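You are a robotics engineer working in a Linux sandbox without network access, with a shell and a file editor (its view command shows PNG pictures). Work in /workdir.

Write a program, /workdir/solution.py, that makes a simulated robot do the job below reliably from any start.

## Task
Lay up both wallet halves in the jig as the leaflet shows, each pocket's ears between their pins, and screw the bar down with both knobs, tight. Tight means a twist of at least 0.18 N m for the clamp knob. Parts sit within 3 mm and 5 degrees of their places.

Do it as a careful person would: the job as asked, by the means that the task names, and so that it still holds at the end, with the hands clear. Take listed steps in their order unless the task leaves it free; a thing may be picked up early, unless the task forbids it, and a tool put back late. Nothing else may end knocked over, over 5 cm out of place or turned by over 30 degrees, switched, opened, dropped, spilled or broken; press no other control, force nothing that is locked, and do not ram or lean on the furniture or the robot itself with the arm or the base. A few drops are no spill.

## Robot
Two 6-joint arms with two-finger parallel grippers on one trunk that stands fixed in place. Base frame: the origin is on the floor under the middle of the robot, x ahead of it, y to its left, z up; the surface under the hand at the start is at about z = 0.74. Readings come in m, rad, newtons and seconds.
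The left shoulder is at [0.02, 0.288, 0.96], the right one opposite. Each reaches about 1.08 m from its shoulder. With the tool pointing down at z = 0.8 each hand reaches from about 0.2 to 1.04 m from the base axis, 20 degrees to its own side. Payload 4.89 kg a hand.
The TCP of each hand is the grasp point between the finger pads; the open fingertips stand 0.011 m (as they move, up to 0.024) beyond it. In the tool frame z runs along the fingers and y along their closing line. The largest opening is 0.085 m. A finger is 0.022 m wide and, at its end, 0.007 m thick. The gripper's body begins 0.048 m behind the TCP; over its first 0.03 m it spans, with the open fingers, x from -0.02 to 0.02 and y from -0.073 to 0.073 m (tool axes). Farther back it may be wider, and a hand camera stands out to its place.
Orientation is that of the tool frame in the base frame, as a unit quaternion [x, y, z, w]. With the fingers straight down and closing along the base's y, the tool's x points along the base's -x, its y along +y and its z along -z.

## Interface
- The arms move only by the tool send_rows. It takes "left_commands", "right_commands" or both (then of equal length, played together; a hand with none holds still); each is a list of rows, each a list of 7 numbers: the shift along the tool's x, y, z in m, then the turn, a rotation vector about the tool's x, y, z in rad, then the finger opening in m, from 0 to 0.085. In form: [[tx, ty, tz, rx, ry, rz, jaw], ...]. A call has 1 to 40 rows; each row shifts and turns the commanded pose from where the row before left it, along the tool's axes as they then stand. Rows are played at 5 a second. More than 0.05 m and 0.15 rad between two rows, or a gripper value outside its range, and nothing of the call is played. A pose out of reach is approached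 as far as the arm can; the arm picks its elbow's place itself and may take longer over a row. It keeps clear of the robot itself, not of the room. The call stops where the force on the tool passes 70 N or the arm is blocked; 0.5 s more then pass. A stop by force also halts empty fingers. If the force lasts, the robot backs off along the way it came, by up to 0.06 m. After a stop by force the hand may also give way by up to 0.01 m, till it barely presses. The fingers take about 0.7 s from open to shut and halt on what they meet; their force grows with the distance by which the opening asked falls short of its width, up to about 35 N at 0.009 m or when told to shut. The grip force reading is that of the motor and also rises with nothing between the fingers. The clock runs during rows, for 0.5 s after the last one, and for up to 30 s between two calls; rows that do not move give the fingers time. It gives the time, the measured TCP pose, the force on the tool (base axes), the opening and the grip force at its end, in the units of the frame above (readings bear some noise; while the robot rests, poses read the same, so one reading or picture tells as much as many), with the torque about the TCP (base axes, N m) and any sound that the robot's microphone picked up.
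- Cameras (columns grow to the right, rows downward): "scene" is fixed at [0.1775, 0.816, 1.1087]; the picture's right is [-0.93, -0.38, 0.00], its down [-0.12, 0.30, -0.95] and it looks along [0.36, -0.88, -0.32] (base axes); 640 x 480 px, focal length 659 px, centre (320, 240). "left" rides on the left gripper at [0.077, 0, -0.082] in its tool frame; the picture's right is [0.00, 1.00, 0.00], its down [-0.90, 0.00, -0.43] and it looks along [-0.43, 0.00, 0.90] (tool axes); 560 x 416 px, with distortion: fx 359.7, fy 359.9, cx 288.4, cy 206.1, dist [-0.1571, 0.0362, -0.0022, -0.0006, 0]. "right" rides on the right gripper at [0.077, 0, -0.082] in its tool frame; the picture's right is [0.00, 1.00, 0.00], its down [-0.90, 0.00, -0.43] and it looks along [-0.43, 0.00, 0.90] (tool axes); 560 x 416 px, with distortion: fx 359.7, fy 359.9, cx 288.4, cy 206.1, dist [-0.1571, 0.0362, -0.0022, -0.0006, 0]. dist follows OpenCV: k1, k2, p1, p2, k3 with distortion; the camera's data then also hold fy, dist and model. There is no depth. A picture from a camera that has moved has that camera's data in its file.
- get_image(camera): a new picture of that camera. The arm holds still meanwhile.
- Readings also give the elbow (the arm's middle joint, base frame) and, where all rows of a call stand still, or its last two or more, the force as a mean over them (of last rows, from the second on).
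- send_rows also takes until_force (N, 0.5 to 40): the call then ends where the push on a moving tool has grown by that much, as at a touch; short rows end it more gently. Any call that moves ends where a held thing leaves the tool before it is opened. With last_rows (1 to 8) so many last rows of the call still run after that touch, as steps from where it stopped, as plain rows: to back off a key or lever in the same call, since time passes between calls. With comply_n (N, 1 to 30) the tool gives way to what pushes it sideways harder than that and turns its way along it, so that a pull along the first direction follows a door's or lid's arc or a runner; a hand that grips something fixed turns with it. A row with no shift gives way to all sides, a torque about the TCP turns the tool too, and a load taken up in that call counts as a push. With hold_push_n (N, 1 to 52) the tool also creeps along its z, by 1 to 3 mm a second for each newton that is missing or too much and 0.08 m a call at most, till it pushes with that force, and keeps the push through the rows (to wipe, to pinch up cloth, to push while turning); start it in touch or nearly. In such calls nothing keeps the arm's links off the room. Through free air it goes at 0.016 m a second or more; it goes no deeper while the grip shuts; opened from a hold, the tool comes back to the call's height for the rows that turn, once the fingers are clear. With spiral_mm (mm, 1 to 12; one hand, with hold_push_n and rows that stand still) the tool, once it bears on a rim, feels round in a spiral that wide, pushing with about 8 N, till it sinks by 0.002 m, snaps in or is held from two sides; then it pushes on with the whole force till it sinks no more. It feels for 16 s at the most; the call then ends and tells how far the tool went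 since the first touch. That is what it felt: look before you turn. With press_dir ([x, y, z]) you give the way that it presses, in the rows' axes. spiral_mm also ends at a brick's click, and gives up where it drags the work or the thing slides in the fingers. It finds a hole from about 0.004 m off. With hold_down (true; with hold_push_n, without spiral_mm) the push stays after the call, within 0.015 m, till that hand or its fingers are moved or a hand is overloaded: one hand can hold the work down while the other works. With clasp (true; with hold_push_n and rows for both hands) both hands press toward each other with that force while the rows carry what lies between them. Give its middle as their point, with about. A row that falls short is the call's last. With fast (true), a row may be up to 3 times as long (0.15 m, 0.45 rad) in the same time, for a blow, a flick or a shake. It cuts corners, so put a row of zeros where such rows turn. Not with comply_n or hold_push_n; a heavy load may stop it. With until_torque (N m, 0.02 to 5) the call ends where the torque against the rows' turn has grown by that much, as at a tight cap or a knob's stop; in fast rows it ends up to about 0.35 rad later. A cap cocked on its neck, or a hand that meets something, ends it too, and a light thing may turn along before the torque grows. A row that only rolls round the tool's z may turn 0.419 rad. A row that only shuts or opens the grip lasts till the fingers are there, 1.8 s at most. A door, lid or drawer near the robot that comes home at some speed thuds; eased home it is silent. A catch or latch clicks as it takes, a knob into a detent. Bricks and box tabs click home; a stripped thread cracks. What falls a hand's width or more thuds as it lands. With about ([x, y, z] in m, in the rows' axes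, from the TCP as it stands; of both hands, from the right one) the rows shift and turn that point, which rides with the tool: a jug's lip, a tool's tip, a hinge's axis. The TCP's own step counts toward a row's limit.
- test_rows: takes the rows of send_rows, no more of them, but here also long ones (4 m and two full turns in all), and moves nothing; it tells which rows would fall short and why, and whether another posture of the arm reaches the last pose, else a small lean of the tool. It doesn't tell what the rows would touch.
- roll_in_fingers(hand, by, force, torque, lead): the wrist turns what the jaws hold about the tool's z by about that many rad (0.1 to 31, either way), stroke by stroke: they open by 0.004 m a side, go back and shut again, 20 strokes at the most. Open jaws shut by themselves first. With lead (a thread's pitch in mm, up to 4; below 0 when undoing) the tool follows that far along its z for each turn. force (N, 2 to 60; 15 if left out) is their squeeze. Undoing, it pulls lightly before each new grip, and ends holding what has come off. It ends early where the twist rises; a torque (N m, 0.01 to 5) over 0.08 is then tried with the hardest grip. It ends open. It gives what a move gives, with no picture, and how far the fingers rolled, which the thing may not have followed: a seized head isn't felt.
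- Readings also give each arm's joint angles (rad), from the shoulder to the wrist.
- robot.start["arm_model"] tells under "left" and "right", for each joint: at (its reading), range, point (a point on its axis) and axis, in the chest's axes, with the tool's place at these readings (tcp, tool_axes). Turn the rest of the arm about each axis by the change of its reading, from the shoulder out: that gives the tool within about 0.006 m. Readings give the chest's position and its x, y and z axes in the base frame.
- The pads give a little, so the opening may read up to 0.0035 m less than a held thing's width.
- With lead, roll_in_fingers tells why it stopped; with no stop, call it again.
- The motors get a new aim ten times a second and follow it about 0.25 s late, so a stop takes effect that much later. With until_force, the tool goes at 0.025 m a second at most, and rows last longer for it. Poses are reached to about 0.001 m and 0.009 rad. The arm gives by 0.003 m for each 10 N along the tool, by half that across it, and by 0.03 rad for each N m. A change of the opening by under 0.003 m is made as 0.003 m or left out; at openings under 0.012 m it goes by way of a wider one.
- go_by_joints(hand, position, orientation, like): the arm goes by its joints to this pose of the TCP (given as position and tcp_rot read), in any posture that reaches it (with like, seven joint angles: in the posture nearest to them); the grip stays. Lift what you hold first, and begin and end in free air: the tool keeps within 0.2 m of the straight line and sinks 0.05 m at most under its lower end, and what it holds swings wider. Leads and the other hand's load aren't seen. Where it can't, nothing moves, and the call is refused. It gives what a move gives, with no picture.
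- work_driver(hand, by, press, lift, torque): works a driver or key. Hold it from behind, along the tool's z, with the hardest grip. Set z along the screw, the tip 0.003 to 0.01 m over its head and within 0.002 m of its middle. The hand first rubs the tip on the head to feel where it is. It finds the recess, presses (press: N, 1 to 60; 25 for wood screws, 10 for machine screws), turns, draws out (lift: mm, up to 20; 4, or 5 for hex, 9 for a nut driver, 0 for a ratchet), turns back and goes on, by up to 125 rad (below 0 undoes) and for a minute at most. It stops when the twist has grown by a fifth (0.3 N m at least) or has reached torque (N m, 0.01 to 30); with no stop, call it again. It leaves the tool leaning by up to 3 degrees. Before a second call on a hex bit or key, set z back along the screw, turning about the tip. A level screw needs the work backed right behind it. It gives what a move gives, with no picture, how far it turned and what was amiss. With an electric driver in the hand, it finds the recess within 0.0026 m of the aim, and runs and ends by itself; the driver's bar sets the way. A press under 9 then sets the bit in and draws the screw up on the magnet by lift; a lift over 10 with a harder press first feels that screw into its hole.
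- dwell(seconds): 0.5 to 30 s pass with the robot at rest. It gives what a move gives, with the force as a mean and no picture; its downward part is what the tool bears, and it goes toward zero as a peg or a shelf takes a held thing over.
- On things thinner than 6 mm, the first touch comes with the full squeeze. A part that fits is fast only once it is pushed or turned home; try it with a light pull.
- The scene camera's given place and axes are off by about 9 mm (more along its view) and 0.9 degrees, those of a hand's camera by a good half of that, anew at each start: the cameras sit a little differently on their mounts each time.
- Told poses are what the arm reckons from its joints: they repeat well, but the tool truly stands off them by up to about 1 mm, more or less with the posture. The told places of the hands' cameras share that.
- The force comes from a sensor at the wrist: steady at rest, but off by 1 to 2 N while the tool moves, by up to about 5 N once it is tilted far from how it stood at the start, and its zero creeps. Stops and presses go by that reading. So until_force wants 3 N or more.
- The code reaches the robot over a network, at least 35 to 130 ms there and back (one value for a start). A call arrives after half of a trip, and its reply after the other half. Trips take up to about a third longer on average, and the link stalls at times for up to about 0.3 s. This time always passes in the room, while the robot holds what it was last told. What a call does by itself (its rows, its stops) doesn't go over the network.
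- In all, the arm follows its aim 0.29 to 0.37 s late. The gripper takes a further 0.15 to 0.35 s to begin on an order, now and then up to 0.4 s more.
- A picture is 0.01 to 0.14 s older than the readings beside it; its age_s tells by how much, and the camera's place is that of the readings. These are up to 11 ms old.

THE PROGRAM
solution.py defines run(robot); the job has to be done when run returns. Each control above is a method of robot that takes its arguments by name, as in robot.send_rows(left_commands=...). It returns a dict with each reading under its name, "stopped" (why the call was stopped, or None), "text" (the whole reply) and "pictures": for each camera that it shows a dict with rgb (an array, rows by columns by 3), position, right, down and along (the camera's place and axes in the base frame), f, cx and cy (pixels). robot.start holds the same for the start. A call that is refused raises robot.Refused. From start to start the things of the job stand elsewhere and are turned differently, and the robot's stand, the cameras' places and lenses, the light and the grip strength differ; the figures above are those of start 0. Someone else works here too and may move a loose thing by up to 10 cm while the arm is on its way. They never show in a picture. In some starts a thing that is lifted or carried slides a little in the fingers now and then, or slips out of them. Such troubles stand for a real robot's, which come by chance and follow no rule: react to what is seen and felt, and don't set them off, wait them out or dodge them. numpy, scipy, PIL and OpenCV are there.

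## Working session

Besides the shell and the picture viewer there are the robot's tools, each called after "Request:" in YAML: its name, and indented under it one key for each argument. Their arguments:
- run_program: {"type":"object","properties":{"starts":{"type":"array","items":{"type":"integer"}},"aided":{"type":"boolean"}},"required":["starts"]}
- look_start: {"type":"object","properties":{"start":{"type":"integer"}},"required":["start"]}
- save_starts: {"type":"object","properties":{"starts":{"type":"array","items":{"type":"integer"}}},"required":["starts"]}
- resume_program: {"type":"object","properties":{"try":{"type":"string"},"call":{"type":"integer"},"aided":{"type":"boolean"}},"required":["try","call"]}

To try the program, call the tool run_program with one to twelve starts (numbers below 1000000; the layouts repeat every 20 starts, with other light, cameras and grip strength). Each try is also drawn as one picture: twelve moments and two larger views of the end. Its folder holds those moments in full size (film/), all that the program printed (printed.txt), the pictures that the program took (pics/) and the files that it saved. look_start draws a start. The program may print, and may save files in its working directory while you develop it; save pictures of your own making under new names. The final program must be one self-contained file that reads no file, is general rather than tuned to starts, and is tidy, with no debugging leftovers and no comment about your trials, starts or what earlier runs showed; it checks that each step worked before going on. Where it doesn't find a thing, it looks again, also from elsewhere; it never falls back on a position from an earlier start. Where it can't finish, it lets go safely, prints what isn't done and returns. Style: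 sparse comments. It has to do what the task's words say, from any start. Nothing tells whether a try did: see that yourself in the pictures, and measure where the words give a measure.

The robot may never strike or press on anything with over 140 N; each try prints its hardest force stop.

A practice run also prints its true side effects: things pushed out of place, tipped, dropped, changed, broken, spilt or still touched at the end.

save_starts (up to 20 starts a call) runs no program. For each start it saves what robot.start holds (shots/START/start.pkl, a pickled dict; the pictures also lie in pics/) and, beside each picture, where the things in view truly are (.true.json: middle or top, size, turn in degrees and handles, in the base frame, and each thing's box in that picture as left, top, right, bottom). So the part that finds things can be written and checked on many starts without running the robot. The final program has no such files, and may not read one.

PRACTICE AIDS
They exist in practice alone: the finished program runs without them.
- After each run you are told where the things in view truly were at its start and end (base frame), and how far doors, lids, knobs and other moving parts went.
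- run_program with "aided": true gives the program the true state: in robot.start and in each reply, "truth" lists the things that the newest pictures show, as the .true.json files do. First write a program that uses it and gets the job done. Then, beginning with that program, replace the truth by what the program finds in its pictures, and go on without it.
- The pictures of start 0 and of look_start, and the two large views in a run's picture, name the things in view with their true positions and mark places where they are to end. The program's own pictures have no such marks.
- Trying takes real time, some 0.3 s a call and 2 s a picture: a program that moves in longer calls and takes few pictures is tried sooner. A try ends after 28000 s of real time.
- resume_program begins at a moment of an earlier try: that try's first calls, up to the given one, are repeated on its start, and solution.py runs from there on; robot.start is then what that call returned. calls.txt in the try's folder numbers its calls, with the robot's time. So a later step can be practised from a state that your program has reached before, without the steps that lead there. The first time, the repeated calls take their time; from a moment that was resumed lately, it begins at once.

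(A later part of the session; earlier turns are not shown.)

```bash
cd /workdir/dev; wc -l src/*.py; cat src/1_core.py
```

```text
  383 src/1_core.py
  104 src/2_models.py
   95 src/3_arm.py
  358 src/4_job.py
   59 src/9_debug.py
  999 total
"""Lay up both wallet halves in the jig and screw the clamp bar down.

Things are described by their edges, in millimetres: x runs toward the ears,
y to the left, z up from the underside. Poses are 4 x 4 matrices in metres.
"""
from collections import namedtuple
from dataclasses import dataclass, replace

import cv2
import numpy as np
from numpy.linalg import inv, norm
from scipy.ndimage import gaussian_filter1d
from scipy.spatial.transform import Rotation

MM = 0.001
TABLE = 0.74
BOARD = TABLE + 9 * MM
RISER = TABLE + 18 * MM


class Trouble(Exception):
    """A step went wrong."""


# Poses

def frame(x=0.0, y=0.0, z=0.0, yaw=0.0, pitch=0.0):
    pose = np.eye(4)
    pose[:3, :3] = Rotation.from_euler('ZY', [yaw, pitch]).as_matrix()
    pose[:3, 3] = x, y, z
    return pose


def twist(vector):
    pose = np.eye(4)
    pose[:3, :3] = Rotation.from_rotvec(vector[3:]).as_matrix()
    pose[:3, 3] = vector[:3]
    return pose


def difference(a, b):
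    """Shift and turn from pose a to pose b, in a's axes."""
    step = inv(a) @ b
    return np.r_[step[:3, 3], Rotation.from_matrix(step[:3, :3]).as_rotvec()]


def placed(pose, points):
    return points @ pose[:3, :3].T + pose[:3, 3]


def raised(pose, height):
    return frame(z=height) @ pose


def heading(pose):
    return np.arctan2(pose[1, 0], pose[0, 0])


def lean(pose):
    return np.arccos(min(1.0, abs(pose[2, 2])))


def wrap(angle, period=2 * np.pi):
    return (angle + period / 2) % period - period / 2


def unit(vectors):
    return vectors / (norm(vectors, axis=-1, keepdims=True) + 1e-12)


# A hand's pose is that of its TCP, with z up the fingers and x away from the camera.
TOOL = frame(pitch=np.pi)
MOUNT = TOOL @ frame(76.8 * MM, 0, -81.4 * MM, pitch=-np.radians(25.5)) @ frame(yaw=np.pi / 2)


# Shapes

def falling(profiles):
    """Drop per pixel along profiles that are sampled outward, every half pixel."""
    return -2 * gaussian_filter1d(profiles, 1.6, axis=1, order=1, mode='nearest')


# A contrast rates each step of colour profiles as an edge; 1 is the faintest that counts.

def tint(red, green, blue, faintest):
    weights = unit(np.array([red, green, blue], float)) / faintest
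    return lambda profiles: falling(profiles @ weights)


def any_colour(profiles):
    return norm(falling(profiles), axis=2) / 2.5


def black(profiles):
    """The inside is dark; the background is brighter or, even in shadow, browner."""
    red, green, blue = profiles.transpose(2, 0, 1)
    brown = 200 * np.maximum(red - blue, 0) / (green + 10)
    dark_inside = np.roll(green, 4, axis=1) < 1.3 * np.median(green[:, 0]) + 10
    return dark_inside * np.maximum(-falling(green) / 2, -falling(green + brown) / 5)


class Rim:
    """Silhouette of an upright prism with a counterclockwise outline; `near` includes the foot of its near side."""

    def __init__(self, outline, low, high, contrast, spacing=3.0, near=True, closed=True):
        corners = np.array([*outline, outline[0]] if closed else outline, float)
        points, tangents = [], []
        for a, b in zip(corners, corners[1:]):
            count = max(1, round(norm(b - a) / spacing))
            points += [a + (b - a) * (i + 0.5) / count for i in range(count)]
            tangents += [unit(b - a)] * count
        self.points = np.array(points) * MM
        self.tangents = np.c_[tangents, np.zeros(len(points))]
        self.normals = np.cross(self.tangents, [0, 0, 1])
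        self.sides = np.rint(np.arctan2(self.normals[:, 1], self.normals[:, 0]) * 2 / np.pi + 0.01) % 4
        if np.ptp(corners, axis=0).max() < 27:
            self.sides[:] = 0
        self.low, self.high, self.contrast, self.near = low * MM, high * MM, contrast, near

    def edges(self, eye):
        facing = ((eye[:2] - self.points) * self.normals[:, :2]).sum(1) > 0
        points = np.c_[self.points, np.where(facing, self.low, self.high)]
        return [column[~facing | self.near] for column in (points, self.tangents, self.normals, self.sides)]


class Posts:
    """Both flanks of upright round posts, at the given heights."""

    def __init__(self, places, radius, heights, contrast):
        self.axes = np.array([(*place, z) for place in places for z in heights]) * MM
        self.radius, self.contrast = radius * MM, contrast

    def edges(self, eye):
        flank = unit(np.cross(eye - self.axes, [0, 0, 1]))
        normals = np.r_[flank, -flank]
        points = np.r_[self.axes, self.axes] + normals * self.radius
        return [points, np.tile([0.0, 0.0, 1.0], (len(points), 1)), normals, np.zeros(len(points))]


def oblong(x0, x1, y0, y1):
    return [(x0, y0), (x1, y0), (x1, y1), (x0, y1)]


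def circle(x, y, radius, count=16):
    angles = np.arange(count) * 2 * np.pi / count
    return np.c_[x + radius * np.cos(angles), y + radius * np.sin(angles)]


def mirrored(half):
    """A closed outline from its right half, given from back to front."""
    return half + [(x, -y) for x, y in reversed(half) if y]


def box(x0, x1, y0, y1, z0, z1):
    return np.array([[x0, y0, z0], [x1, y1, z1]]) * MM


@dataclass(eq=False)
class Shape:
    name: str
    features: list
    solids: list        # boxes that hide what is behind the thing
    patches: list       # points on it, with limits for their brightness, redness and yellowness
    period: float = 2 * np.pi
    covers: tuple = ()  # blocks that ride on the thing and hide its own edges

    def edges(self, eye):
        """Points, tangents, outward normals and side numbers of the edges seen from `eye`."""
        rows = [feature.edges(eye) for feature in self.features]
        for i, row in enumerate(rows):
            row[3] = row[3] + 4 * i
        return [np.concatenate(column) for column in zip(*rows)]

    def blocks(self, pose):
        return [(pose, solid) for solid in self.solids]


# Pictures

def fingertip(gap):
    """How far the fingertips stand beyond the TCP at this opening."""
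    return np.sqrt(0.0575 ** 2 - (gap / 2 - 0.0057) ** 2) - 0.033


def gripper_blocks(hand, gap):
    y, z = gap / 2 / MM, -fingertip(gap) / MM
    solids = [box(-30, 30, -78, 78, 44, 70)]
    for sign in (1, -1):
        solids += [box(-12.5, 12.5, sign * (y - 1), sign * (y + 10), z - 1, z + 42),
                   box(-14, 14, sign * (y + 4), sign * (y + 20), z + 22, 50),
                   box(-20, 20, sign * (y + 4), sign * 76, z + 40, 50)]
    return [(hand, solid) for solid in solids]


Trace = namedtuple('Trace', 'points sides pixels across strength')


class View:
    """A hand camera's picture. `fix` leads from the camera's told pose to its true one."""

    def __init__(self, picture, fix, gap, balance=1.0):
        left, _, right = np.linalg.svd(np.array([picture[k] for k in ('right', 'down', 'along')]).T)
        self.told = frame(*picture['position'])
        self.told[:3, :3] = left @ right
        self.pose = self.told @ fix
        self.hand = self.told @ inv(MOUNT)
        self.blocks = gripper_blocks(self.hand, gap)
        self.image = np.float32(picture['rgb'] * balance)
        self.focal = np.array([picture['f'], picture.get('fy', picture['f'])])
        self.centre = np.array([picture['cx'], picture['cy']])
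        self.lens = picture.get('dist', np.zeros(5))

    def project(self, points, pose=None):
        q = placed(inv(self.pose if pose is None else pose), points)
        depth = np.maximum(q[..., 2], 1e-3)
        x, y = q[..., 0] / depth, q[..., 1] / depth
        k1, k2, p1, p2, k3 = self.lens
        r = x * x + y * y
        gain = 1 + r * (k1 + r * (k2 + r * k3))
        bent = np.stack([x * gain + 2 * p1 * x * y + p2 * (r + 2 * x * x),
                         y * gain + 2 * p2 * x * y + p1 * (r + 2 * y * y)], -1)
        return np.clip(bent * self.focal + self.centre, -1e4, 1e4)

    def sees(self, points, blocks=(), border=4):
        pixels = self.project(points)
        seen = ((pixels > border) & (pixels < np.array(self.image.shape[1::-1]) - 1 - border)).all(-1)
        for pose, solid in [*self.blocks, *blocks]:
            back = inv(pose)
            eye = placed(back, self.pose[:3, 3])
            shares = (solid - eye) / (placed(back, points) - eye + 1e-12)[..., None, :]
            enter, leave = shares.min(-2).max(-1), shares.max(-2).min(-1)
            seen &= (enter > leave) | (enter > 1) | (leave < 0)
        return seen

    def sample(self, pixels):
        grid = pixels.reshape(len(pixels), -1, 2).astype(np.float32)
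        colours = cv2.remap(self.image, grid, None, cv2.INTER_LINEAR, borderMode=cv2.BORDER_REPLICATE)
        return colours.reshape(*pixels.shape[:-1], 3)

    def trace(self, shape, pose, blocks, reach):
        """Look for each visible edge point of the shape within `reach` pixels of where it should be."""
        columns = shape.edges(placed(inv(pose), self.pose[:3, 3]))
        covers = [(pose @ place, solid) for place, solid in shape.covers]
        seen = self.sees(placed(pose, columns[0]), [*blocks, *covers])
        points, tangents, normals, sides = (column[seen] for column in columns)
        if not len(points):
            return Trace(points, sides, points[:, :2], points[:, :2], sides)
        pixels = self.project(placed(pose, points))
        along = unit(self.project(placed(pose, points + 0.1 * MM * tangents)) - pixels)
        across = along[:, ::-1] * [1, -1]
        outward = self.project(placed(pose, points + 0.1 * MM * normals)) - pixels
        across *= np.sign((outward * across).sum(1, keepdims=True))

        steps = np.arange(-reach - 2, reach + 2.1, 0.5)
        line = pixels[:, None] + across[:, None] * steps[:, None]
        profile = sum(self.sample(line + along[:, None] * k) for k in (-1.5, 0, 1.5)) / 3
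        response = np.concatenate([feature.contrast(profile[sides // 4 == i])
                                   for i, feature in enumerate(shape.features)])
        rows = np.arange(len(points))
        best = (response * np.exp(-0.7 * (steps / reach) ** 2) * (abs(steps) <= reach)).argmax(1)
        # The contrast picks the edge; the whole change of colour there gives its exact place.
        slope = falling(profile)
        change = (slope * unit(slope[rows, best])[:, None]).sum(2)
        peak = np.where(abs(np.arange(len(steps)) - best[:, None]) <= 2, change, -np.inf).argmax(1)
        before, at, after = (change[rows, peak + k] for k in (-1, 0, 1))
        offset = steps[peak] + 0.25 * (before - after) / np.minimum(before - 2 * at + after, -1e-6)
        strength = np.where((at >= before) & (at >= after), response[rows, best], 0)
        return Trace(points, sides, pixels + across * np.clip(offset, -20, 20)[:, None], across, strength)


# quality is the share of edge points found, averaged over the shape's sides.
Fit = namedtuple('Fit', 'pose fix quality matched')

FLAT = np.array([30, 30, 0.02, 0.1, 0.1, 500]) * MM
NEARLY_FLAT = np.array([30, 30, 0.7, 3, 3, 500]) * MM
LOOSE = np.array([30, 30, 10, 100, 100, 500]) * MM
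GRIPPED = np.array([10, 2, 10, 20, 300, 100]) * MM
MOUNTING = np.array([6, 6, 6, 12, 12, 12]) * MM
FIXED = np.full(6, 1e-6)


def fit(views, shape, guess, spread=FLAT, blocks=(), reaches=(9, 6, 4, 3, 3), fix_spread=FIXED):
    """Move the shape, and the camera's mount if free, until the edges lie on the pictures'."""
    prior = np.r_[spread, fix_spread] ** -2
    free = np.flatnonzero(prior < 1e11)
    cameras = [view.pose for view in views]
    state = np.zeros(12)

    def misses(state, traces):
        pose, fix = guess @ twist(state[:6]), twist(state[6:])
        return np.concatenate([((view.project(placed(pose, t.points), camera @ fix) - t.pixels) * t.across).sum(1)
                               for view, camera, t in zip(views, cameras, traces)])

    for reach in reaches:
        traces = [view.trace(shape, guess @ twist(state[:6]), blocks, reach) for view in views]
        strength = np.concatenate([trace.strength for trace in traces])
        trust = np.clip((strength - 1) / 2, 0, 1)
        for _ in range(4):
            miss = misses(state, traces)
            slopes = np.array([misses(state + 1e-6 * np.eye(12)[i], traces) - miss for i in free]) / 1e-6
            weighted = slopes * trust / (1 + (miss / (0.33 * reach)) ** 2) ** 2
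            state[free] -= np.linalg.solve(weighted @ slopes.T + np.diag(prior[free]),
                                           weighted @ miss + prior[free] * state[free])
        for view, camera in zip(views, cameras):
            view.pose = camera @ twist(state[6:])
    matched = (abs(misses(state, traces)) < 1.2) & (strength > 1)
    sides = np.concatenate([trace.sides for trace in traces])
    shares = [matched[sides == side].mean() for side in set(sides) if (sides == side).sum() >= 5]
    return Fit(guess @ twist(state[:6]), twist(state[6:]), np.mean(shares or [0]), matched.sum())


def has_colours(view, shape, pose):
    """Whether the shape's patches, as far as they show, have their brightness, redness and yellowness."""
    shown = 0
    for points, limits in shape.patches:
        points = placed(pose, np.array(points) * MM)
        points = points[view.sees(points)]
        if len(points):
            shown += 1
            red, green, blue = np.log(np.median(view.sample(view.project(points)), 0) + 8)
            colour = np.exp((red + green + blue) / 3) - 8, red - green, green - blue
            if not all(low <= value <= high for value, (low, high) in zip(colour, limits)):
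                return False
    return shown > 0


def edge_field(view, grid, height):
    """Edge directions, as doubled angles, in the picture laid flat on a level plane."""
    points = np.dstack([grid, np.full(grid.shape[:2], height)])
    flat = cv2.GaussianBlur(np.sqrt(view.sample(view.project(points))), (0, 0), 0.7)
    slope = np.gradient(flat, axis=0) + 1j * np.gradient(flat, axis=1)
    doubled = (slope ** 2).sum(2)
    doubled *= cv2.erode(view.sees(points).astype(np.uint8), np.ones((5, 5))) / (abs(doubled) + 0.15)
    return cv2.GaussianBlur(np.dstack([doubled.real, doubled.imag]).astype(np.float32), (0, 0), 0.8)


def candidates(view, shape, floor, count):
    """The poses on a level floor at which the shape's outline best meets the picture's edges."""
    rims = [feature for feature in shape.features if isinstance(feature, Rim)]
    radius = max(norm(rim.points, axis=1).max() for rim in rims)
    cell = np.clip(radius / 32, 1.3 * MM, 3 * MM)
    eye, along = view.pose[:3, 3], view.pose[:3, 2]
    middle = eye + along * (floor - eye[2]) / along[2]
    axis = np.arange(-1, 1, cell / (eye[2] - floor)) * (eye[2] - floor)
    grid = np.stack(np.meshgrid(axis, axis, indexing='ij'), -1) + middle[:2]
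    margin = int(radius / cell) + 2
    fields = {height: np.pad(edge_field(view, grid, floor + height), [(margin, margin)] * 2 + [(0, 0)])
              for height in {round(rim.high, 2): rim.high for rim in rims}.values()}

    yaws = np.linspace(0, shape.period, int(shape.period * radius / cell / 2) + 1, endpoint=False)
    scores = np.zeros((len(yaws), *grid.shape[:2]), np.float32)
    for score, yaw in zip(scores, yaws):
        turn = frame(yaw=yaw)[:2, :2]
        for height, edges in fields.items():
            template = np.zeros((2 * margin + 1, 2 * margin + 1, 2), np.float32)
            for rim in rims:
                if round(rim.high, 2) == round(height, 2):
                    cells = np.rint(rim.points @ turn.T / cell).astype(int) + margin
                    doubled = (rim.normals[:, :2] @ turn.T @ [1, 1j]) ** 2
                    template[cells[:, 0], cells[:, 1]] = np.c_[doubled.real, doubled.imag]
            score += cv2.matchTemplate(edges, template, cv2.TM_CCORR)

    poses = []
    for _ in range(count):
        k, i, j = np.unravel_index(scores.argmax(), scores.shape)
        poses.append(frame(*grid[i, j], floor, yaws[k]))
        close = norm(grid - grid[i, j], axis=2) < 12 * MM
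        scores[(abs(wrap(yaws - yaws[k], shape.period)) < 0.5)[:, None, None] & close] = -np.inf
    return poses


def search(view, shape, floor, least):
    """All sightings of the shape in the picture that reach this quality, the best first."""
    outline = shape.edges(np.array([0, 0, 1.0]))[0]
    sightings = []
    for pose in candidates(view, shape, floor, 10):
        flat = fit([view], shape, pose, FLAT)
        loose = fit([view], shape, flat.pose, LOOSE)
        found = loose if loose.quality > flat.quality + 0.05 else flat
        if (found.quality > least and view.sees(placed(found.pose, outline)).mean() > 0.6
                and has_colours(view, shape, found.pose)):
            sightings.append(found)
    return sorted(sightings, key=lambda found: -found.quality)
```

```bash
cd /workdir/dev; cat src/2_models.py src/3_arm.py
```

```text
# The things

LEATHER = 1.6
BED_Y, BED_TOP = 56, 27
STUD_X, STUD_Y, STUD_TOP = -22, 110, 60
SPACER_TOP, BAR_TOP, THREAD_START = 35, 51, 57
STUDS = [(STUD_X, STUD_Y), (STUD_X, -STUD_Y)]
PINS = [(x, bed + y) for bed in (BED_Y, -BED_Y) for x in (-57.9, 0.5, 14.5, 28.5, 42.5, 56.5)
        for y in (31.75, -31.75)]

JIG = Shape(
    'jig',
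    [*(Rim(oblong(-65.5, 69.5, y - 29.4, y + 29.4), 17, BED_TOP, tint(0, 0, 1, 3), 4) for y in (BED_Y, -BED_Y)),
     Rim(oblong(-89.85, 89.85, -134.7, 134.7), 0, 16.4, tint(1, -1, 0, 1), 4, near=False),
     Rim(oblong(-86, -75.6, -45.1, 45.1), 17, 17, tint(1, 1, 1, 6)),
     *(Rim(circle(x, y, 10.1, 24), 17, SPACER_TOP, tint(-1, 0, 2, 1.5), near=False) for x, y in STUDS),
     Posts(PINS, 1.25, (31, 34.5), tint(0, 1, -1, 1.5))],
    [*(box(-65, 69, y - 29, y + 29, 17, 26.5) for y in (BED_Y, -BED_Y)),
     *(box(x - 3, x + 3, y - 3, y + 3, 17, STUD_TOP) for x, y in STUDS)],
    [([(x, 0, 17) for x in (-65, -45, 10, 30, 50, 70)], ((12, 140), (-0.05, 0.45), (-0.05, 0.45)))])

GREY = (-0.2, 0.26), (-0.2, 0.22)
ON_TOP = [(x, y, LEATHER) for x in (-24, 12, 22) for y in (-17, 17)]
BAND = [(-43, -20.5), (-29, -22.25), (-29, 22.25), (-43, 20.5)]
SKIVED = mirrored([(-29, -22.25), (33, -30), (33, -37.5), (43, -37.5), (43, -30), (41.7, -18), (41, 0)])
TOOLED = mirrored([(-39, -30), (29, -30), (29, -37.5), (39, -37.5), (39, -30), (38.3, -20), (36, -10), (32, 0)])
STAR = circle(0, 0, 1, 10) * np.tile([[13], [5.3]], (5, 1)) - [5, 0]
GEAR = [r * np.array([np.cos(a), np.sin(a)]) for notch in range(0, 360, 45)
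        for a, r in zip(np.radians([-13.5, -8, 0, 8, 13.5]) + np.radians(notch), (15, 13.45, 12.8, 13.45, 15))]

LINING = Shape(
    'lining',
    [Rim(oblong(-68, 68, -30, 30), 0, LEATHER, black)],
    [box(-69, 69, -31, 31, 0, LEATHER)],
    [([(x, y, LEATHER) for y in (-20, -10, 0, 10, 20)], ((4, 80), *GREY)) for x in (-62, 0, 62)], np.pi)
TAN = Shape(
    'tan pocket',
    [Rim(SKIVED, LEATHER, LEATHER, tint(1, -1.2, 0, 1), closed=False),
     Rim(BAND, LEATHER, LEATHER, tint(1, 0.3, -1.3, 1))],
    [box(-44, 44, -31, 31, 0, LEATHER), box(32, 44, -38.5, 38.5, 0, LEATHER)],
    [(ON_TOP, ((12, 130), (0.39, 0.9), (0.15, 0.95)))])
NATURAL = Shape(
    'natural pocket',
    [Rim(SKIVED, 0, LEATHER, tint(1, 0, 0, 2), closed=False), Rim(BAND, 0, LEATHER, tint(1, 1, 1, 2.5))],
    TAN.solids,
    [(ON_TOP, ((40, 245), (0.1, 0.39), (0.1, 0.5)))])
RED = Shape(
    'red pocket',
    [Rim(TOOLED, 0, LEATHER, tint(1, -2, 0, 1.5)), Rim(STAR, LEATHER, LEATHER, tint(-1, 0, 0, 3), 4)],
    [box(-40, 40, -31, 31, 0, LEATHER), box(28, 40, -38.5, 38.5, 0, LEATHER)],
    [(ON_TOP, ((10, 130), (0.4, 1.6), (-0.2, 0.35)))])
BAR = Shape(
    'clamp bar',
    [Rim(oblong(-123, 123, -12.1, 12.1), 16, 16, any_colour, 4),
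     *(Rim(circle(x, 0, 3.5)[::-1], 16, 16, tint(1, 1, 1, 4)) for x in (STUD_Y, -STUD_Y))],
    [box(-124, 124, -13, 13, 0, 16)],
    [([(x, 0, 16) for x in range(-95, 96, 10)], ((28, 245), (0.1, 0.5), (0.1, 0.6)))], np.pi)
KNOB = Shape(
    'knob',
    [Rim(GEAR, 4, 16, any_colour), Rim(circle(0, 0, 3.2)[::-1], 16, 16, tint(0, 0, 1, 2))],
    [box(-16, 16, -16, 16, 0, 16)],
    [([(x, y, 16) for x, y in circle(0, 0, 8, 8)], ((4, 125), *GREY))], np.pi / 4)


@dataclass(eq=False)
class Part:
    """A shape with the way to handle it."""
    shape: Shape
    rest: float     # the height it lies on at first
    width: float    # between the fingers
    grip_x: float   # where the fingers take it
    tips: float     # height of the fingertips over its underside
    entry: float    # its underside clears the pins or studs at this height in the jig
    lowest: float   # the fingertips go no deeper into the jig than this
    slack: float    # no corner of it may end farther over or under its place

    @property
    def top(self):
        return self.shape.solids[0][1, 2]

    @property
    def opening(self):
        return self.width + 10 * MM

    @property
    def grip(self):
        return frame(self.grip_x, 0, self.tips + fingertip(self.width))


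def part_of(shape, rest, *millimetres):
    return Part(shape, rest, *np.array(millimetres) * MM)


LINING_PART = part_of(LINING, RISER, 60, -22, -7, 44, BED_TOP + 1, 3.5)
TAN_PART = part_of(TAN, RISER, 75, 34, -7, 44, 19, 3)
NATURAL_PART = part_of(NATURAL, RISER, 75, 34, -7, 44, 19, 3)
RED_PART = part_of(RED, RISER, 75, 30, -7, 44, 19, 3)
BAR_PART = part_of(BAR, BOARD, 24, -53, 3, 64, SPACER_TOP + 1, 6)
KNOB_PART = part_of(KNOB, BOARD, 28, 0, 3, 64, BAR_TOP + 1, 4)

# The leaflet's layers, bottom first, each with the x of its middle in the jig.
LAYERS = [(LINING_PART, 2), (TAN_PART, 11.5), (NATURAL_PART, -2.5), (TAN_PART, -16.5), (RED_PART, -26.5)]


# The arms

OPEN = 0.085
CLEAR = TABLE + 0.14
JITTER = np.array([1.2, 1.2, 1.2, 11, 11, 11]) * MM


class Arm:
    """`pose` is the commanded pose, from which rows count. The arm follows it to within JITTER."""

    def __init__(self, robot, name):
        self.robot, self.name = robot, name
        self.side = 1 if name == 'left' else -1
        self.reply = robot.start
        self.bias = np.zeros(3)
        self.pose = self.measured()
        self.jaw = OPEN
        self.fix, self.balance = np.eye(4), 1.0

    def read(self, what):
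        return np.array(self.reply[f'{self.name}_{what}'])

    def measured(self):
        tool = frame(*self.read('position') - self.bias)
        tool[:3, :3] = Rotation.from_quat(self.read('tcp_rot')).as_matrix()
        return tool @ inv(TOOL)

    def reconcile(self, seen, gain):
        miss = difference(self.pose, seen)
        self.pose = seen if norm(miss[3:]) > 0.05 else self.pose @ twist(miss * np.where(abs(miss) > JITTER, 1, gain))

    def unwound(self, pose):
        """The pose's yaw, counted the way that the wrist can turn there, and its remaining tilt."""
        bearing = np.arctan2(pose[1, 3] - 0.288 * self.side, pose[0, 3] - 0.02)
        yaw = bearing + wrap(heading(pose) - bearing)
        return np.r_[yaw, Rotation.from_matrix((frame(yaw=-yaw) @ pose)[:3, :3]).as_rotvec()]

    def send(self, steps, **options):
        rows = [[*map(float, step), float(self.jaw)] for step in steps]
        for first in range(0, len(rows), 40):
            self.reply = self.robot.send_rows(**{f'{self.name}_commands': rows[first:first + 40]}, **options)
            if self.reply['stopped']:
                break

    def move(self, target, step=0.04, touch=None):
        """Go straight to the target, or only till a push of `touch` newtons. Tell whether it got there."""
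        start, end = (np.r_[pose[:3, 3], self.unwound(pose)] for pose in (self.pose, target))
        count = max(norm((end - start)[:3]) / step, abs(end - start)[3:].sum() / min(0.13, 5 * step), 1)
        if touch:
            shares = np.linspace(0, 1, int(np.ceil(count)) + 1)
        else:
            shares = (1 - np.cos(np.linspace(0, np.pi, int(np.ceil(count * np.pi / 2)) + 1))) / 2
        path = [frame(*at[:4]) @ twist(np.r_[0, 0, 0, at[4:]]) @ TOOL for at in start + np.outer(shares, end - start)]
        steps = [difference(a, b) for a, b in zip(path, path[1:])]
        self.send(steps + [np.zeros(6)], **({'until_force': touch} if touch else {}))
        miss = difference(target, self.measured())
        arrived = not self.reply['stopped'] and norm(miss[:3]) < 6 * MM and norm(miss[3:]) < 0.05
        self.pose = target
        if not arrived:
            self.reconcile(self.measured(), 0)
        return arrived

    def go(self, target, step=0.04):
        if not self.move(target, step):
            raise Trouble(f'the {self.name} hand did not get there ({self.reply["stopped"] or "out of reach"})')

    def rise(self, height, step=0.02):
        if self.pose[2, 3] < height:
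            self.move(raised(self.pose, height - self.pose[2, 3]), step)

    def travel(self, target):
        self.rise(CLEAR)
        self.move(target)

    def grip(self, opening):
        self.jaw = np.clip(opening, 0, OPEN)
        self.send([np.zeros(6)])

    def holds(self, part):
        return abs(self.read('finger_gap') - part.width - 0.5 * MM) < 3.5 * MM

    def roll(self, angle, torque):
        """Screw the thing between the fingers in. Tell whether the twist reached `torque`."""
        self.reply = self.robot.roll_in_fingers(hand=self.name, by=angle, force=15, torque=torque, lead=1.0)
        self.pose, self.jaw = self.measured(), float(self.read('finger_gap'))
        return 'rose to the torque' in (self.reply['stopped'] or '')

    def look(self):
        picture = self.robot.get_image(camera=self.name)['pictures'][self.name]
        view = View(picture, self.fix, float(self.read('finger_gap')), self.balance)
        self.bias = self.read('position') - view.hand[:3, 3]
        self.reconcile(view.hand, np.repeat([0.3, 0.15], 3))
        return view
```

```bash
cd /workdir/dev; cat src/4_job.py
```

```text
# The job

OVERVIEW = TABLE + 0.32
CARRY = TABLE + 0.1
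ATTEMPTS = 6
TWISTS = 0.2, 0.27, 0.35
JIG_LOOKOUTS = [(0.55, 0), (0.45, -0.1), (0.68, -0.1), (0.68, 0.15), (0.45, 0.15), (0.55, 0.35)]
# These count from the jig, with y toward the arm's own side.
PART_LOOKOUTS = [(-0.08, 0.32), (-0.02, 0.3), (-0.08, 0.14), (-0.16, 0.34), (-0.06, 0.46)]
OVER_JIG = (-0.06, 0)


def upright(pose, height):
    return frame(pose[0, 3], pose[1, 3], height, heading(pose))


def turned_toward(pose, shape, yaw):
    """Of the poses that look alike for this shape, the one that heads nearest to `yaw`."""
    return pose @ frame(yaw=shape.period * round(wrap(yaw - heading(pose)) / shape.period))


def best_fit(views, part, guess, least, *spreads):
    """Fit a part that may have shifted, or swung about the line between the fingers; None if it is not there."""
    fits = [fit(views, part.shape, guess, spread) for spread in spreads]
    if fits[0].quality < 0.9:
        pivot = frame(part.grip_x)
        slips = [frame(pitch=pitch) for pitch in np.radians([4, -4, 9, -9, 15, -15, 22, -22, 30, -30])]
        slips += [frame(x * MM) for x in (5, -5, 10, -10)]
        slips += [frame(yaw=yaw) for yaw in np.radians([11, -11, 22]) if part is KNOB_PART]
        fits += [fit(views, part.shape, guess @ pivot @ slip @ inv(pivot), spreads[-1]) for slip in slips]
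        fits.append(fit(views, part.shape, guess, spreads[-1], reaches=(24, 16, 10, 6, 4, 3, 3)))
    found = max(fits, key=lambda found: found.quality * found.matched * (1.25 if found is fits[0] else 1))
    return found.pose if found.quality > least and has_colours(views[-1], part.shape, found.pose) else None


def level_fit(views, part, pose):
    """One picture leaves open how high a thing lies. Move it along that line of sight till all pictures agree."""
    ray = (views[0].pose - pose)[:3, 3]
    guesses = [upright(frame(*ray * (z - pose[2, 3]) / ray[2]) @ pose, z) for z in TABLE + np.arange(0, 60, 9) * MM]
    return max((fit(views, part.shape, guess) for guess in guesses), key=lambda found: found.quality).pose


def resting_pose(view, part, guess):
    """Fit a loose part, and level it if it lies flat on a known floor; None if it is not there."""
    pose = best_fit([view], part, guess, 0.65, FLAT, LOOSE)
    for floor in (part.rest, TABLE, BOARD):
        if pose is not None and abs(pose[2, 3] - floor) < 3 * MM and lean(pose) < 0.05:
            return fit([view], part.shape, upright(pose, floor)).pose
    return pose


def lies_at(part, pose, place):
    (x0, y0, _), (x1, y1, _) = part.shape.solids[0]
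    corners = np.array([(x, y, 0) for x in (x0, x1) for y in (y0, y1)])
    heights = placed(inv(place) @ pose, corners)[:, 2]
    return norm((pose - place)[:2, 3]) < 2.2 * MM and abs(heights).max() < part.slack


class Job:
    def __init__(self, robot):
        self.arms = [Arm(robot, 'left'), Arm(robot, 'right')]
        self.jig = None
        self.laid = []
        self.taken = None

    # The jig

    def laden_jig(self):
        things = [(JIG, np.eye(4)), *self.laid]
        return replace(JIG, covers=[block for shape, place in things for block in shape.blocks(place)])

    def find_jig(self, arm):
        near = [] if self.jig is None else [self.jig[:2, 3] + OVER_JIG]
        for x, y in near + [(x, y * arm.side) for x, y in JIG_LOOKOUTS]:
            arm.travel(frame(x, y, OVERVIEW))
            found = search(arm.look(), self.laden_jig(), TABLE, 0.6)
            if found:
                self.jig = upright(found[0].pose, TABLE)
                return True
        return False

    def calibrate(self, arm):
        """Find the camera's true mount and its white from views of the empty jig."""
        views = []
        for yaw, pitch, distance, y in [(0, 0.3, 0.27, 0), (-1.4, 0.15, 0.26, 0), (0, -0.2, 0.22, 0.04),
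                                        (1.4, 0.15, 0.26, 0), (0, 0, 0.2, -0.04)]:
            hand = frame(yaw=yaw * arm.side, pitch=pitch)
            aim = self.jig[:3, 3] + [0, y * arm.side, BED_TOP * MM]
            arm.move(frame(*aim - placed(hand @ MOUNT, np.array([0, 0, distance]))) @ hand)
            views.append(arm.look())
        found = fit(views, self.laden_jig(), self.jig, FLAT, (), (24, 16, 10, 6, 4, 3, 3), MOUNTING)
        if found.quality < 0.75:
            return False
        arm.fix, self.jig = found.fix, found.pose
        beds = placed(self.jig, np.array([(x, y, BED_TOP) for x in (-40, -20, 0) for y in (BED_Y, -BED_Y)]) * MM)
        white = np.median(views[0].sample(views[0].project(beds)), 0)
        arm.balance = white.mean() / white
        return True

    def track_jig(self, views, blocks):
        """The jig's pose as these very pictures show it."""
        found = fit(views, self.laden_jig(), self.jig, NEARLY_FLAT, blocks)
        if found.quality < 0.5 or found.matched < 30:
            raise Trouble('the jig is not where it was')
        self.jig = upright(found.pose, TABLE)
        return found.pose

    def look_from(self, arm, lookout):
        x, y = (0.6, 0) if self.jig is None else self.jig[:2, 3]
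        arm.travel(frame(x + lookout[0], y + lookout[1] * arm.side, OVERVIEW))

    def park(self, arm):
        self.look_from(arm, PART_LOOKOUTS[0])

    def survey(self):
        self.park(self.arms[1])
        for arm in self.arms:
            if not any(self.find_jig(arm) and self.calibrate(arm) for _ in range(3)):
                raise Trouble(f'the {arm.name} camera did not find the jig')
            self.park(arm)

    # Taking a part

    def is_laid(self, view, part, pose):
        laid = [view.project((self.jig @ place)[:3, 3]) for shape, place in self.laid if shape is part.shape]
        return any(norm(view.project(pose[:3, 3]) - pixel) < 14 for pixel in laid)

    def facing(self, arm, part, pose, attempt=0):
        """Of the part's poses that look alike, the one to take it by."""
        if part is BAR_PART:
            yaw = -0.6 * arm.side
        elif part is KNOB_PART:
            yaw = 0.8 * arm.side * (0, 1, -1, 2)[attempt % 4]
        else:
            yaw = heading(self.jig) if norm((pose - self.jig)[:2, 3]) < 0.1 else 0
        return turned_toward(pose, part.shape, yaw)

    def find(self, arm, part, lookouts):
        """The pose of such a part that is not laid yet, or None."""
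        for lookout in lookouts:
            self.look_from(arm, lookout)
            far = arm.look()
            floors = (part.rest, TABLE + 35 * MM) if lookout is OVER_JIG else (part.rest,)
            sightings = [found for floor in floors for found in search(far, part.shape, floor, 0.79)
                         if not self.is_laid(far, part, found.pose)]
            if sightings:
                pose = self.facing(arm, part, max(sightings, key=lambda found: found.quality).pose)
                arm.jaw = part.opening
                arm.move(upright(pose, pose[2, 3] + 80 * MM) @ part.grip)
                near = arm.look()
                pose = resting_pose(near, part, level_fit([far, near], part, pose))
                if pose is not None and not self.is_laid(near, part, pose):
                    return pose
        return None

    def take(self, arm, part, pose):
        """Grip the part and lift it. Return its pose in the hand."""
        grip, arm.jaw = part.grip, part.opening
        arm.go(raised(pose @ grip, 30 * MM), 0.015)
        for _ in range(3):
            if not arm.move(pose @ grip, 4 * MM, touch=6):
                # Something lies beside the part; a thick one can still be gripped above that.
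                tips = (inv(pose) @ arm.measured())[2, 3] - fingertip(part.opening) + 0.7 * MM
                if tips > part.top - 4.5 * MM:
                    raise Trouble(f'the fingers met something beside the {part.shape.name}')
                grip = raised(part.grip, tips - part.tips)
                arm.go(pose @ grip)
            view = arm.look()
            pose = resting_pose(view, part, pose)
            miss = np.full(6, np.inf) if pose is None else difference(pose @ grip, arm.pose)
            if norm(miss[:3]) > 5 * MM or norm(miss[3:]) > 0.15:
                raise Trouble(f'the {part.shape.name} has moved')
            if norm(miss[:3]) < 1.2 * MM and norm(miss[3:]) < 0.04:
                break
        self.taken = arm, part, arm.pose
        arm.grip(part.width - 9 * MM)
        if arm.holds(part):
            arm.move(raised(arm.pose, CARRY - pose[2, 3]), 0.015)
        if not arm.holds(part):
            raise Trouble(f'the {part.shape.name} is not in the fingers')
        return inv(view.hand) @ pose

    def release(self, arm, part):
        arm.grip(part.width + 8 * MM)
        self.taken = None

    def let_go(self):
        """Put back whatever is held where it was taken, and free the fingers."""
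        if self.taken:
            arm, part, origin = self.taken
            if arm.holds(part) and norm((arm.pose - origin)[:3, 3]) > 3 * MM:
                above = raised(origin, CARRY - part.rest)
                arm.rise(above[2, 3])
                arm.move(above, 0.025)
                arm.move(raised(origin, 25 * MM), 0.015)
                arm.move(origin, 2 * MM, touch=4)
            self.release(arm, part)

    # Setting a part into the jig

    def see_hold(self, arm, part, hold):
        """Take a picture. Return it, and how the part sits in the hand now."""
        if not arm.holds(part):
            raise Trouble(f'the {part.shape.name} slipped out')
        view = arm.look()
        pose = best_fit([view], part, view.hand @ hold, 0.55, GRIPPED)
        if pose is None:
            raise Trouble(f'the {part.shape.name} is not seen in the fingers')
        hold = inv(view.hand) @ pose
        return view, hold @ frame(yaw=-heading(hold)) if part is KNOB_PART else hold

    def align(self, arm, part, target, hold, tolerance):
        """Bring the held part near `target` in the jig. Return its hold and the jig's pose, seen in one picture."""
        jig = self.jig
        for _ in range(4):
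            hand = jig @ target @ inv(hold)
            arm.go(hand, 0.025)
            view, hold = self.see_hold(arm, part, hold)
            jig = self.track_jig([view], part.shape.blocks(view.hand @ hold))
            miss = difference(jig @ target, hand @ hold)
            if norm(miss[:3]) + 0.06 * norm(miss[3:]) < tolerance:
                return hold, jig
        raise Trouble(f'the {part.shape.name} could not be lined up')

    def insert(self, arm, part, place, hold):
        """Carry the held part over its place and lower it in."""
        high = raised(place, CARRY - TABLE - place[2, 3])
        entry = raised(place, part.entry - place[2, 3])
        back = (self.jig @ high @ inv(hold))[0, 3] - arm.pose[0, 3]
        if back < -0.03:
            arm.move(frame(back) @ arm.pose, 0.025)
        hold, jig = self.align(arm, part, high, hold, 6 * MM)
        for x, y in [(0, 0), (0, 0), (0.7, 0), (-0.7, 0), (0, 0.7), (0, -0.7)]:
            shift = frame(x * MM, y * MM)
            hold, jig = self.align(arm, part, shift @ entry, hold, 2 * MM)
            above = jig @ shift @ entry @ inv(hold)
            depth = min(part.entry - place[2, 3], (inv(jig) @ above)[2, 3] - fingertip(part.width) - part.lowest)
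            arm.go(above, 4 * MM)
            arm.move(raised(above, -depth), 1.5 * MM, touch=6)
            short = arm.measured()[2, 3] - (above[2, 3] - depth)
            before = hold
            _, hold = self.see_hold(arm, part, hold)
            swing = difference(before, hold)
            if short < 2 * MM and abs(swing[2]) < 2 * MM and abs(swing[4]) < 0.04:
                return
            arm.move(raised(above, 2 * MM + 0.09 * abs(swing[4])), 5 * MM)
        raise Trouble(f'the {part.shape.name} does not go down into its place')

    def inspect(self, arm, part, place):
        """Look at the part in the jig, from more sides if it seems amiss. Return its pose there, or None."""
        views, lies = [], None
        for x, y, z in [(0, 0, 0.055), (-0.02, 0.06, 0.08), (-0.02, -0.06, 0.08)]:
            arm.go(self.jig @ place @ part.grip @ frame(x, y, z), 0.02 if arm.pose[2, 3] < CLEAR else 0.04)
            views.append(arm.look())
            pose = best_fit(views, part, self.jig @ place, 0.6, LOOSE)
            jig = self.track_jig(views, part.shape.blocks(self.jig @ place if pose is None else pose))
            lies = None if pose is None else inv(jig) @ pose
            if lies is not None and lies_at(part, lies, place):
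                break
        return lies

    def install(self, arm, part, place):
        """Bring a part into its place. Return the arm that did it."""
        carried, trouble = False, Trouble(f'the {part.shape.name} does not stay in its place')
        for attempt in range(ATTEMPTS + 1):
            if part is BAR_PART:
                place = inv(self.jig) @ self.facing(arm, part, self.jig @ place)
            try:
                lies = self.inspect(arm, part, place) if carried else None
                if lies is not None and lies_at(part, lies, place):
                    self.laid.append((part.shape, place))
                    return arm
                if attempt == ATTEMPTS:
                    break
                lookouts = [OVER_JIG, *PART_LOOKOUTS] if carried else [*PART_LOOKOUTS, OVER_JIG]
                pose = self.find(arm, part, lookouts) if lies is None else self.jig @ lies
                if pose is None:
                    self.park(arm)
                    arm = self.arms[arm is self.arms[0]]
                    raise Trouble(f'no {part.shape.name} was found')
                hold = self.take(arm, part, self.facing(arm, part, pose, attempt))
                carried = True
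                self.insert(arm, part, place, hold)
                self.release(arm, part)
                arm.rise(arm.pose[2, 3] + 30 * MM, 0.01)
            except Trouble as latest:
                trouble = latest
                self.let_go()
                self.find_jig(arm)
        raise trouble

    # The knobs

    def screw(self, arm, pose):
        """Turn the knob at this pose in the jig till it is tight. Tell whether it got so."""
        hand = self.jig @ pose @ KNOB_PART.grip
        arm.go(raised(hand, 25 * MM), 0.015)
        if not arm.move(hand, 3 * MM, touch=6):
            raise Trouble('the fingers met something beside the knob')
        tight = any(arm.roll(15, TWISTS[0]) for _ in range(4))
        for torque in TWISTS[1:]:
            arm.roll(0.6, torque)
        arm.rise(arm.pose[2, 3] + 30 * MM, 0.01)
        return tight

    def clamp(self, arm, seat):
        """Set a knob on its stud and screw it down, till it is seen on the bar and felt to be tight."""
        arm = self.install(arm, KNOB_PART, raised(seat, (THREAD_START - BAR_TOP - 0.5) * MM))
        tight, trouble = False, Trouble('the knob does not get tight')
        for _ in range(ATTEMPTS):
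            try:
                arm.jaw = KNOB_PART.width + 16 * MM
                lies = self.inspect(arm, KNOB_PART, raised(seat, 3 * MM))
                if lies is None or norm((lies - seat)[:2, 3]) > 4 * MM:
                    raise Trouble('the knob is not on its stud')
                gap = max(0, lies[2, 3] - seat[2, 3])
                if tight and gap < 2.5 * MM:
                    return
                tight = self.screw(arm, raised(seat, gap))
            except Trouble as latest:
                trouble = latest
                self.find_jig(arm)
        raise trouble

    def steps(self):
        """The leaflet's steps, each as its name, its action and that action's arguments."""
        ahead = 1 if np.cos(heading(self.jig)) > -0.3 else -1
        steps = [(f'{arm.name} layer {level + 1} ({part.shape.name})', self.install, arm, part,
                  frame(x * MM, ahead * arm.side * BED_Y * MM, (BED_TOP + level * LEATHER) * MM))
                 for level, (part, x) in enumerate(LAYERS) for arm in self.arms]
        steps.append(('clamp bar', self.install, self.arms[1], BAR_PART,
                      frame(STUD_X * MM, 0, (SPACER_TOP + 0.7) * MM, np.pi / 2)))
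        seats = [frame(STUD_X * MM, ahead * arm.side * STUD_Y * MM, BAR_TOP * MM) for arm in self.arms]
        return steps + [(f'{arm.name} knob', self.clamp, arm, seat) for arm, seat in zip(self.arms, seats)]

    def clear(self):
        for arm in self.arms:
            if arm.pose[2, 3] < OVERVIEW - 0.01:
                self.park(arm)


def run(robot):
    job = Job(robot)
    steps = [('the whole lay-up',)]
    try:
        job.survey()
        steps = job.steps()
        while steps:
            _, action, *arguments = steps[0]
            action(*arguments)
            steps.pop(0)
            job.clear()
    except (Trouble, robot.Refused) as trouble:
        print(f'Stopped: {trouble}. Not done: {", ".join(step[0] for step in steps)}.')
        job.let_go()
        job.clear()
```

Request:
save_starts:
  starts: [85,5,25,45,65,105,86,87,88,89,90,91,92,93,94,95,96,97,98,99]

```text
shots/85: start.pkl, pics/000_scene.true.json, pics/000_right.true.json, pics/000_left.true.json
shots/5: start.pkl, pics/000_scene.true.json, pics/000_right.true.json, pics/000_left.true.json
shots/25: start.pkl, pics/000_scene.true.json, pics/000_right.true.json, pics/000_left.true.json
shots/45: start.pkl, pics/000_scene.true.json, pics/000_right.true.json, pics/000_left.true.json
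shots/65: start.pkl, pics/000_scene.true.json, pics/000_right.true.json, pics/000_left.true.json
shots/105: start.pkl, pics/000_scene.true.json, pics/000_right.true.json, pics/000_left.true.json
shots/86: start.pkl, pics/000_scene.true.json, pics/000_right.true.json, pics/000_left.true.json
shots/87: start.pkl, pics/000_scene.true.json, pics/000_right.true.json, pics/000_left.true.json
shots/88: start.pkl, pics/000_scene.true.json, pics/000_right.true.json, pics/000_left.true.json
shots/89: start.pkl, pics/000_scene.true.json, pics/000_right.true.json, pics/000_left.true.json
shots/90: start.pkl, pics/000_scene.true.json, pics/000_right.true.json, pics/000_left.true.json
shots/91: start.pkl, pics/000_scene.true.json, pics/000_right.true.json, pics/000_left.true.json
shots/92: start.pkl, pics/000_scene.true.json, pics/000_right.true.json, pics/000_left.true.json
shots/93: start.pkl, pics/000_scene.true.json, pics/000_right.true.json, pics/000_left.true.json
shots/94: start.pkl, pics/000_scene.true.json, pics/000_right.true.json, pics/000_left.true.json
shots/95: start.pkl, pics/000_scene.true.json, pics/000_right.true.json, pics/000_left.true.json
shots/96: start.pkl, pics/000_scene.true.json, pics/000_right.true.json, pics/000_left.true.json
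shots/97: start.pkl, pics/000_scene.true.json, pics/000_right.true.json, pics/000_left.true.json
shots/98: start.pkl, pics/000_scene.true.json, pics/000_right.true.json, pics/000_left.true.json
shots/99: start.pkl, pics/000_scene.true.json, pics/000_right.true.json, pics/000_left.true.json
```

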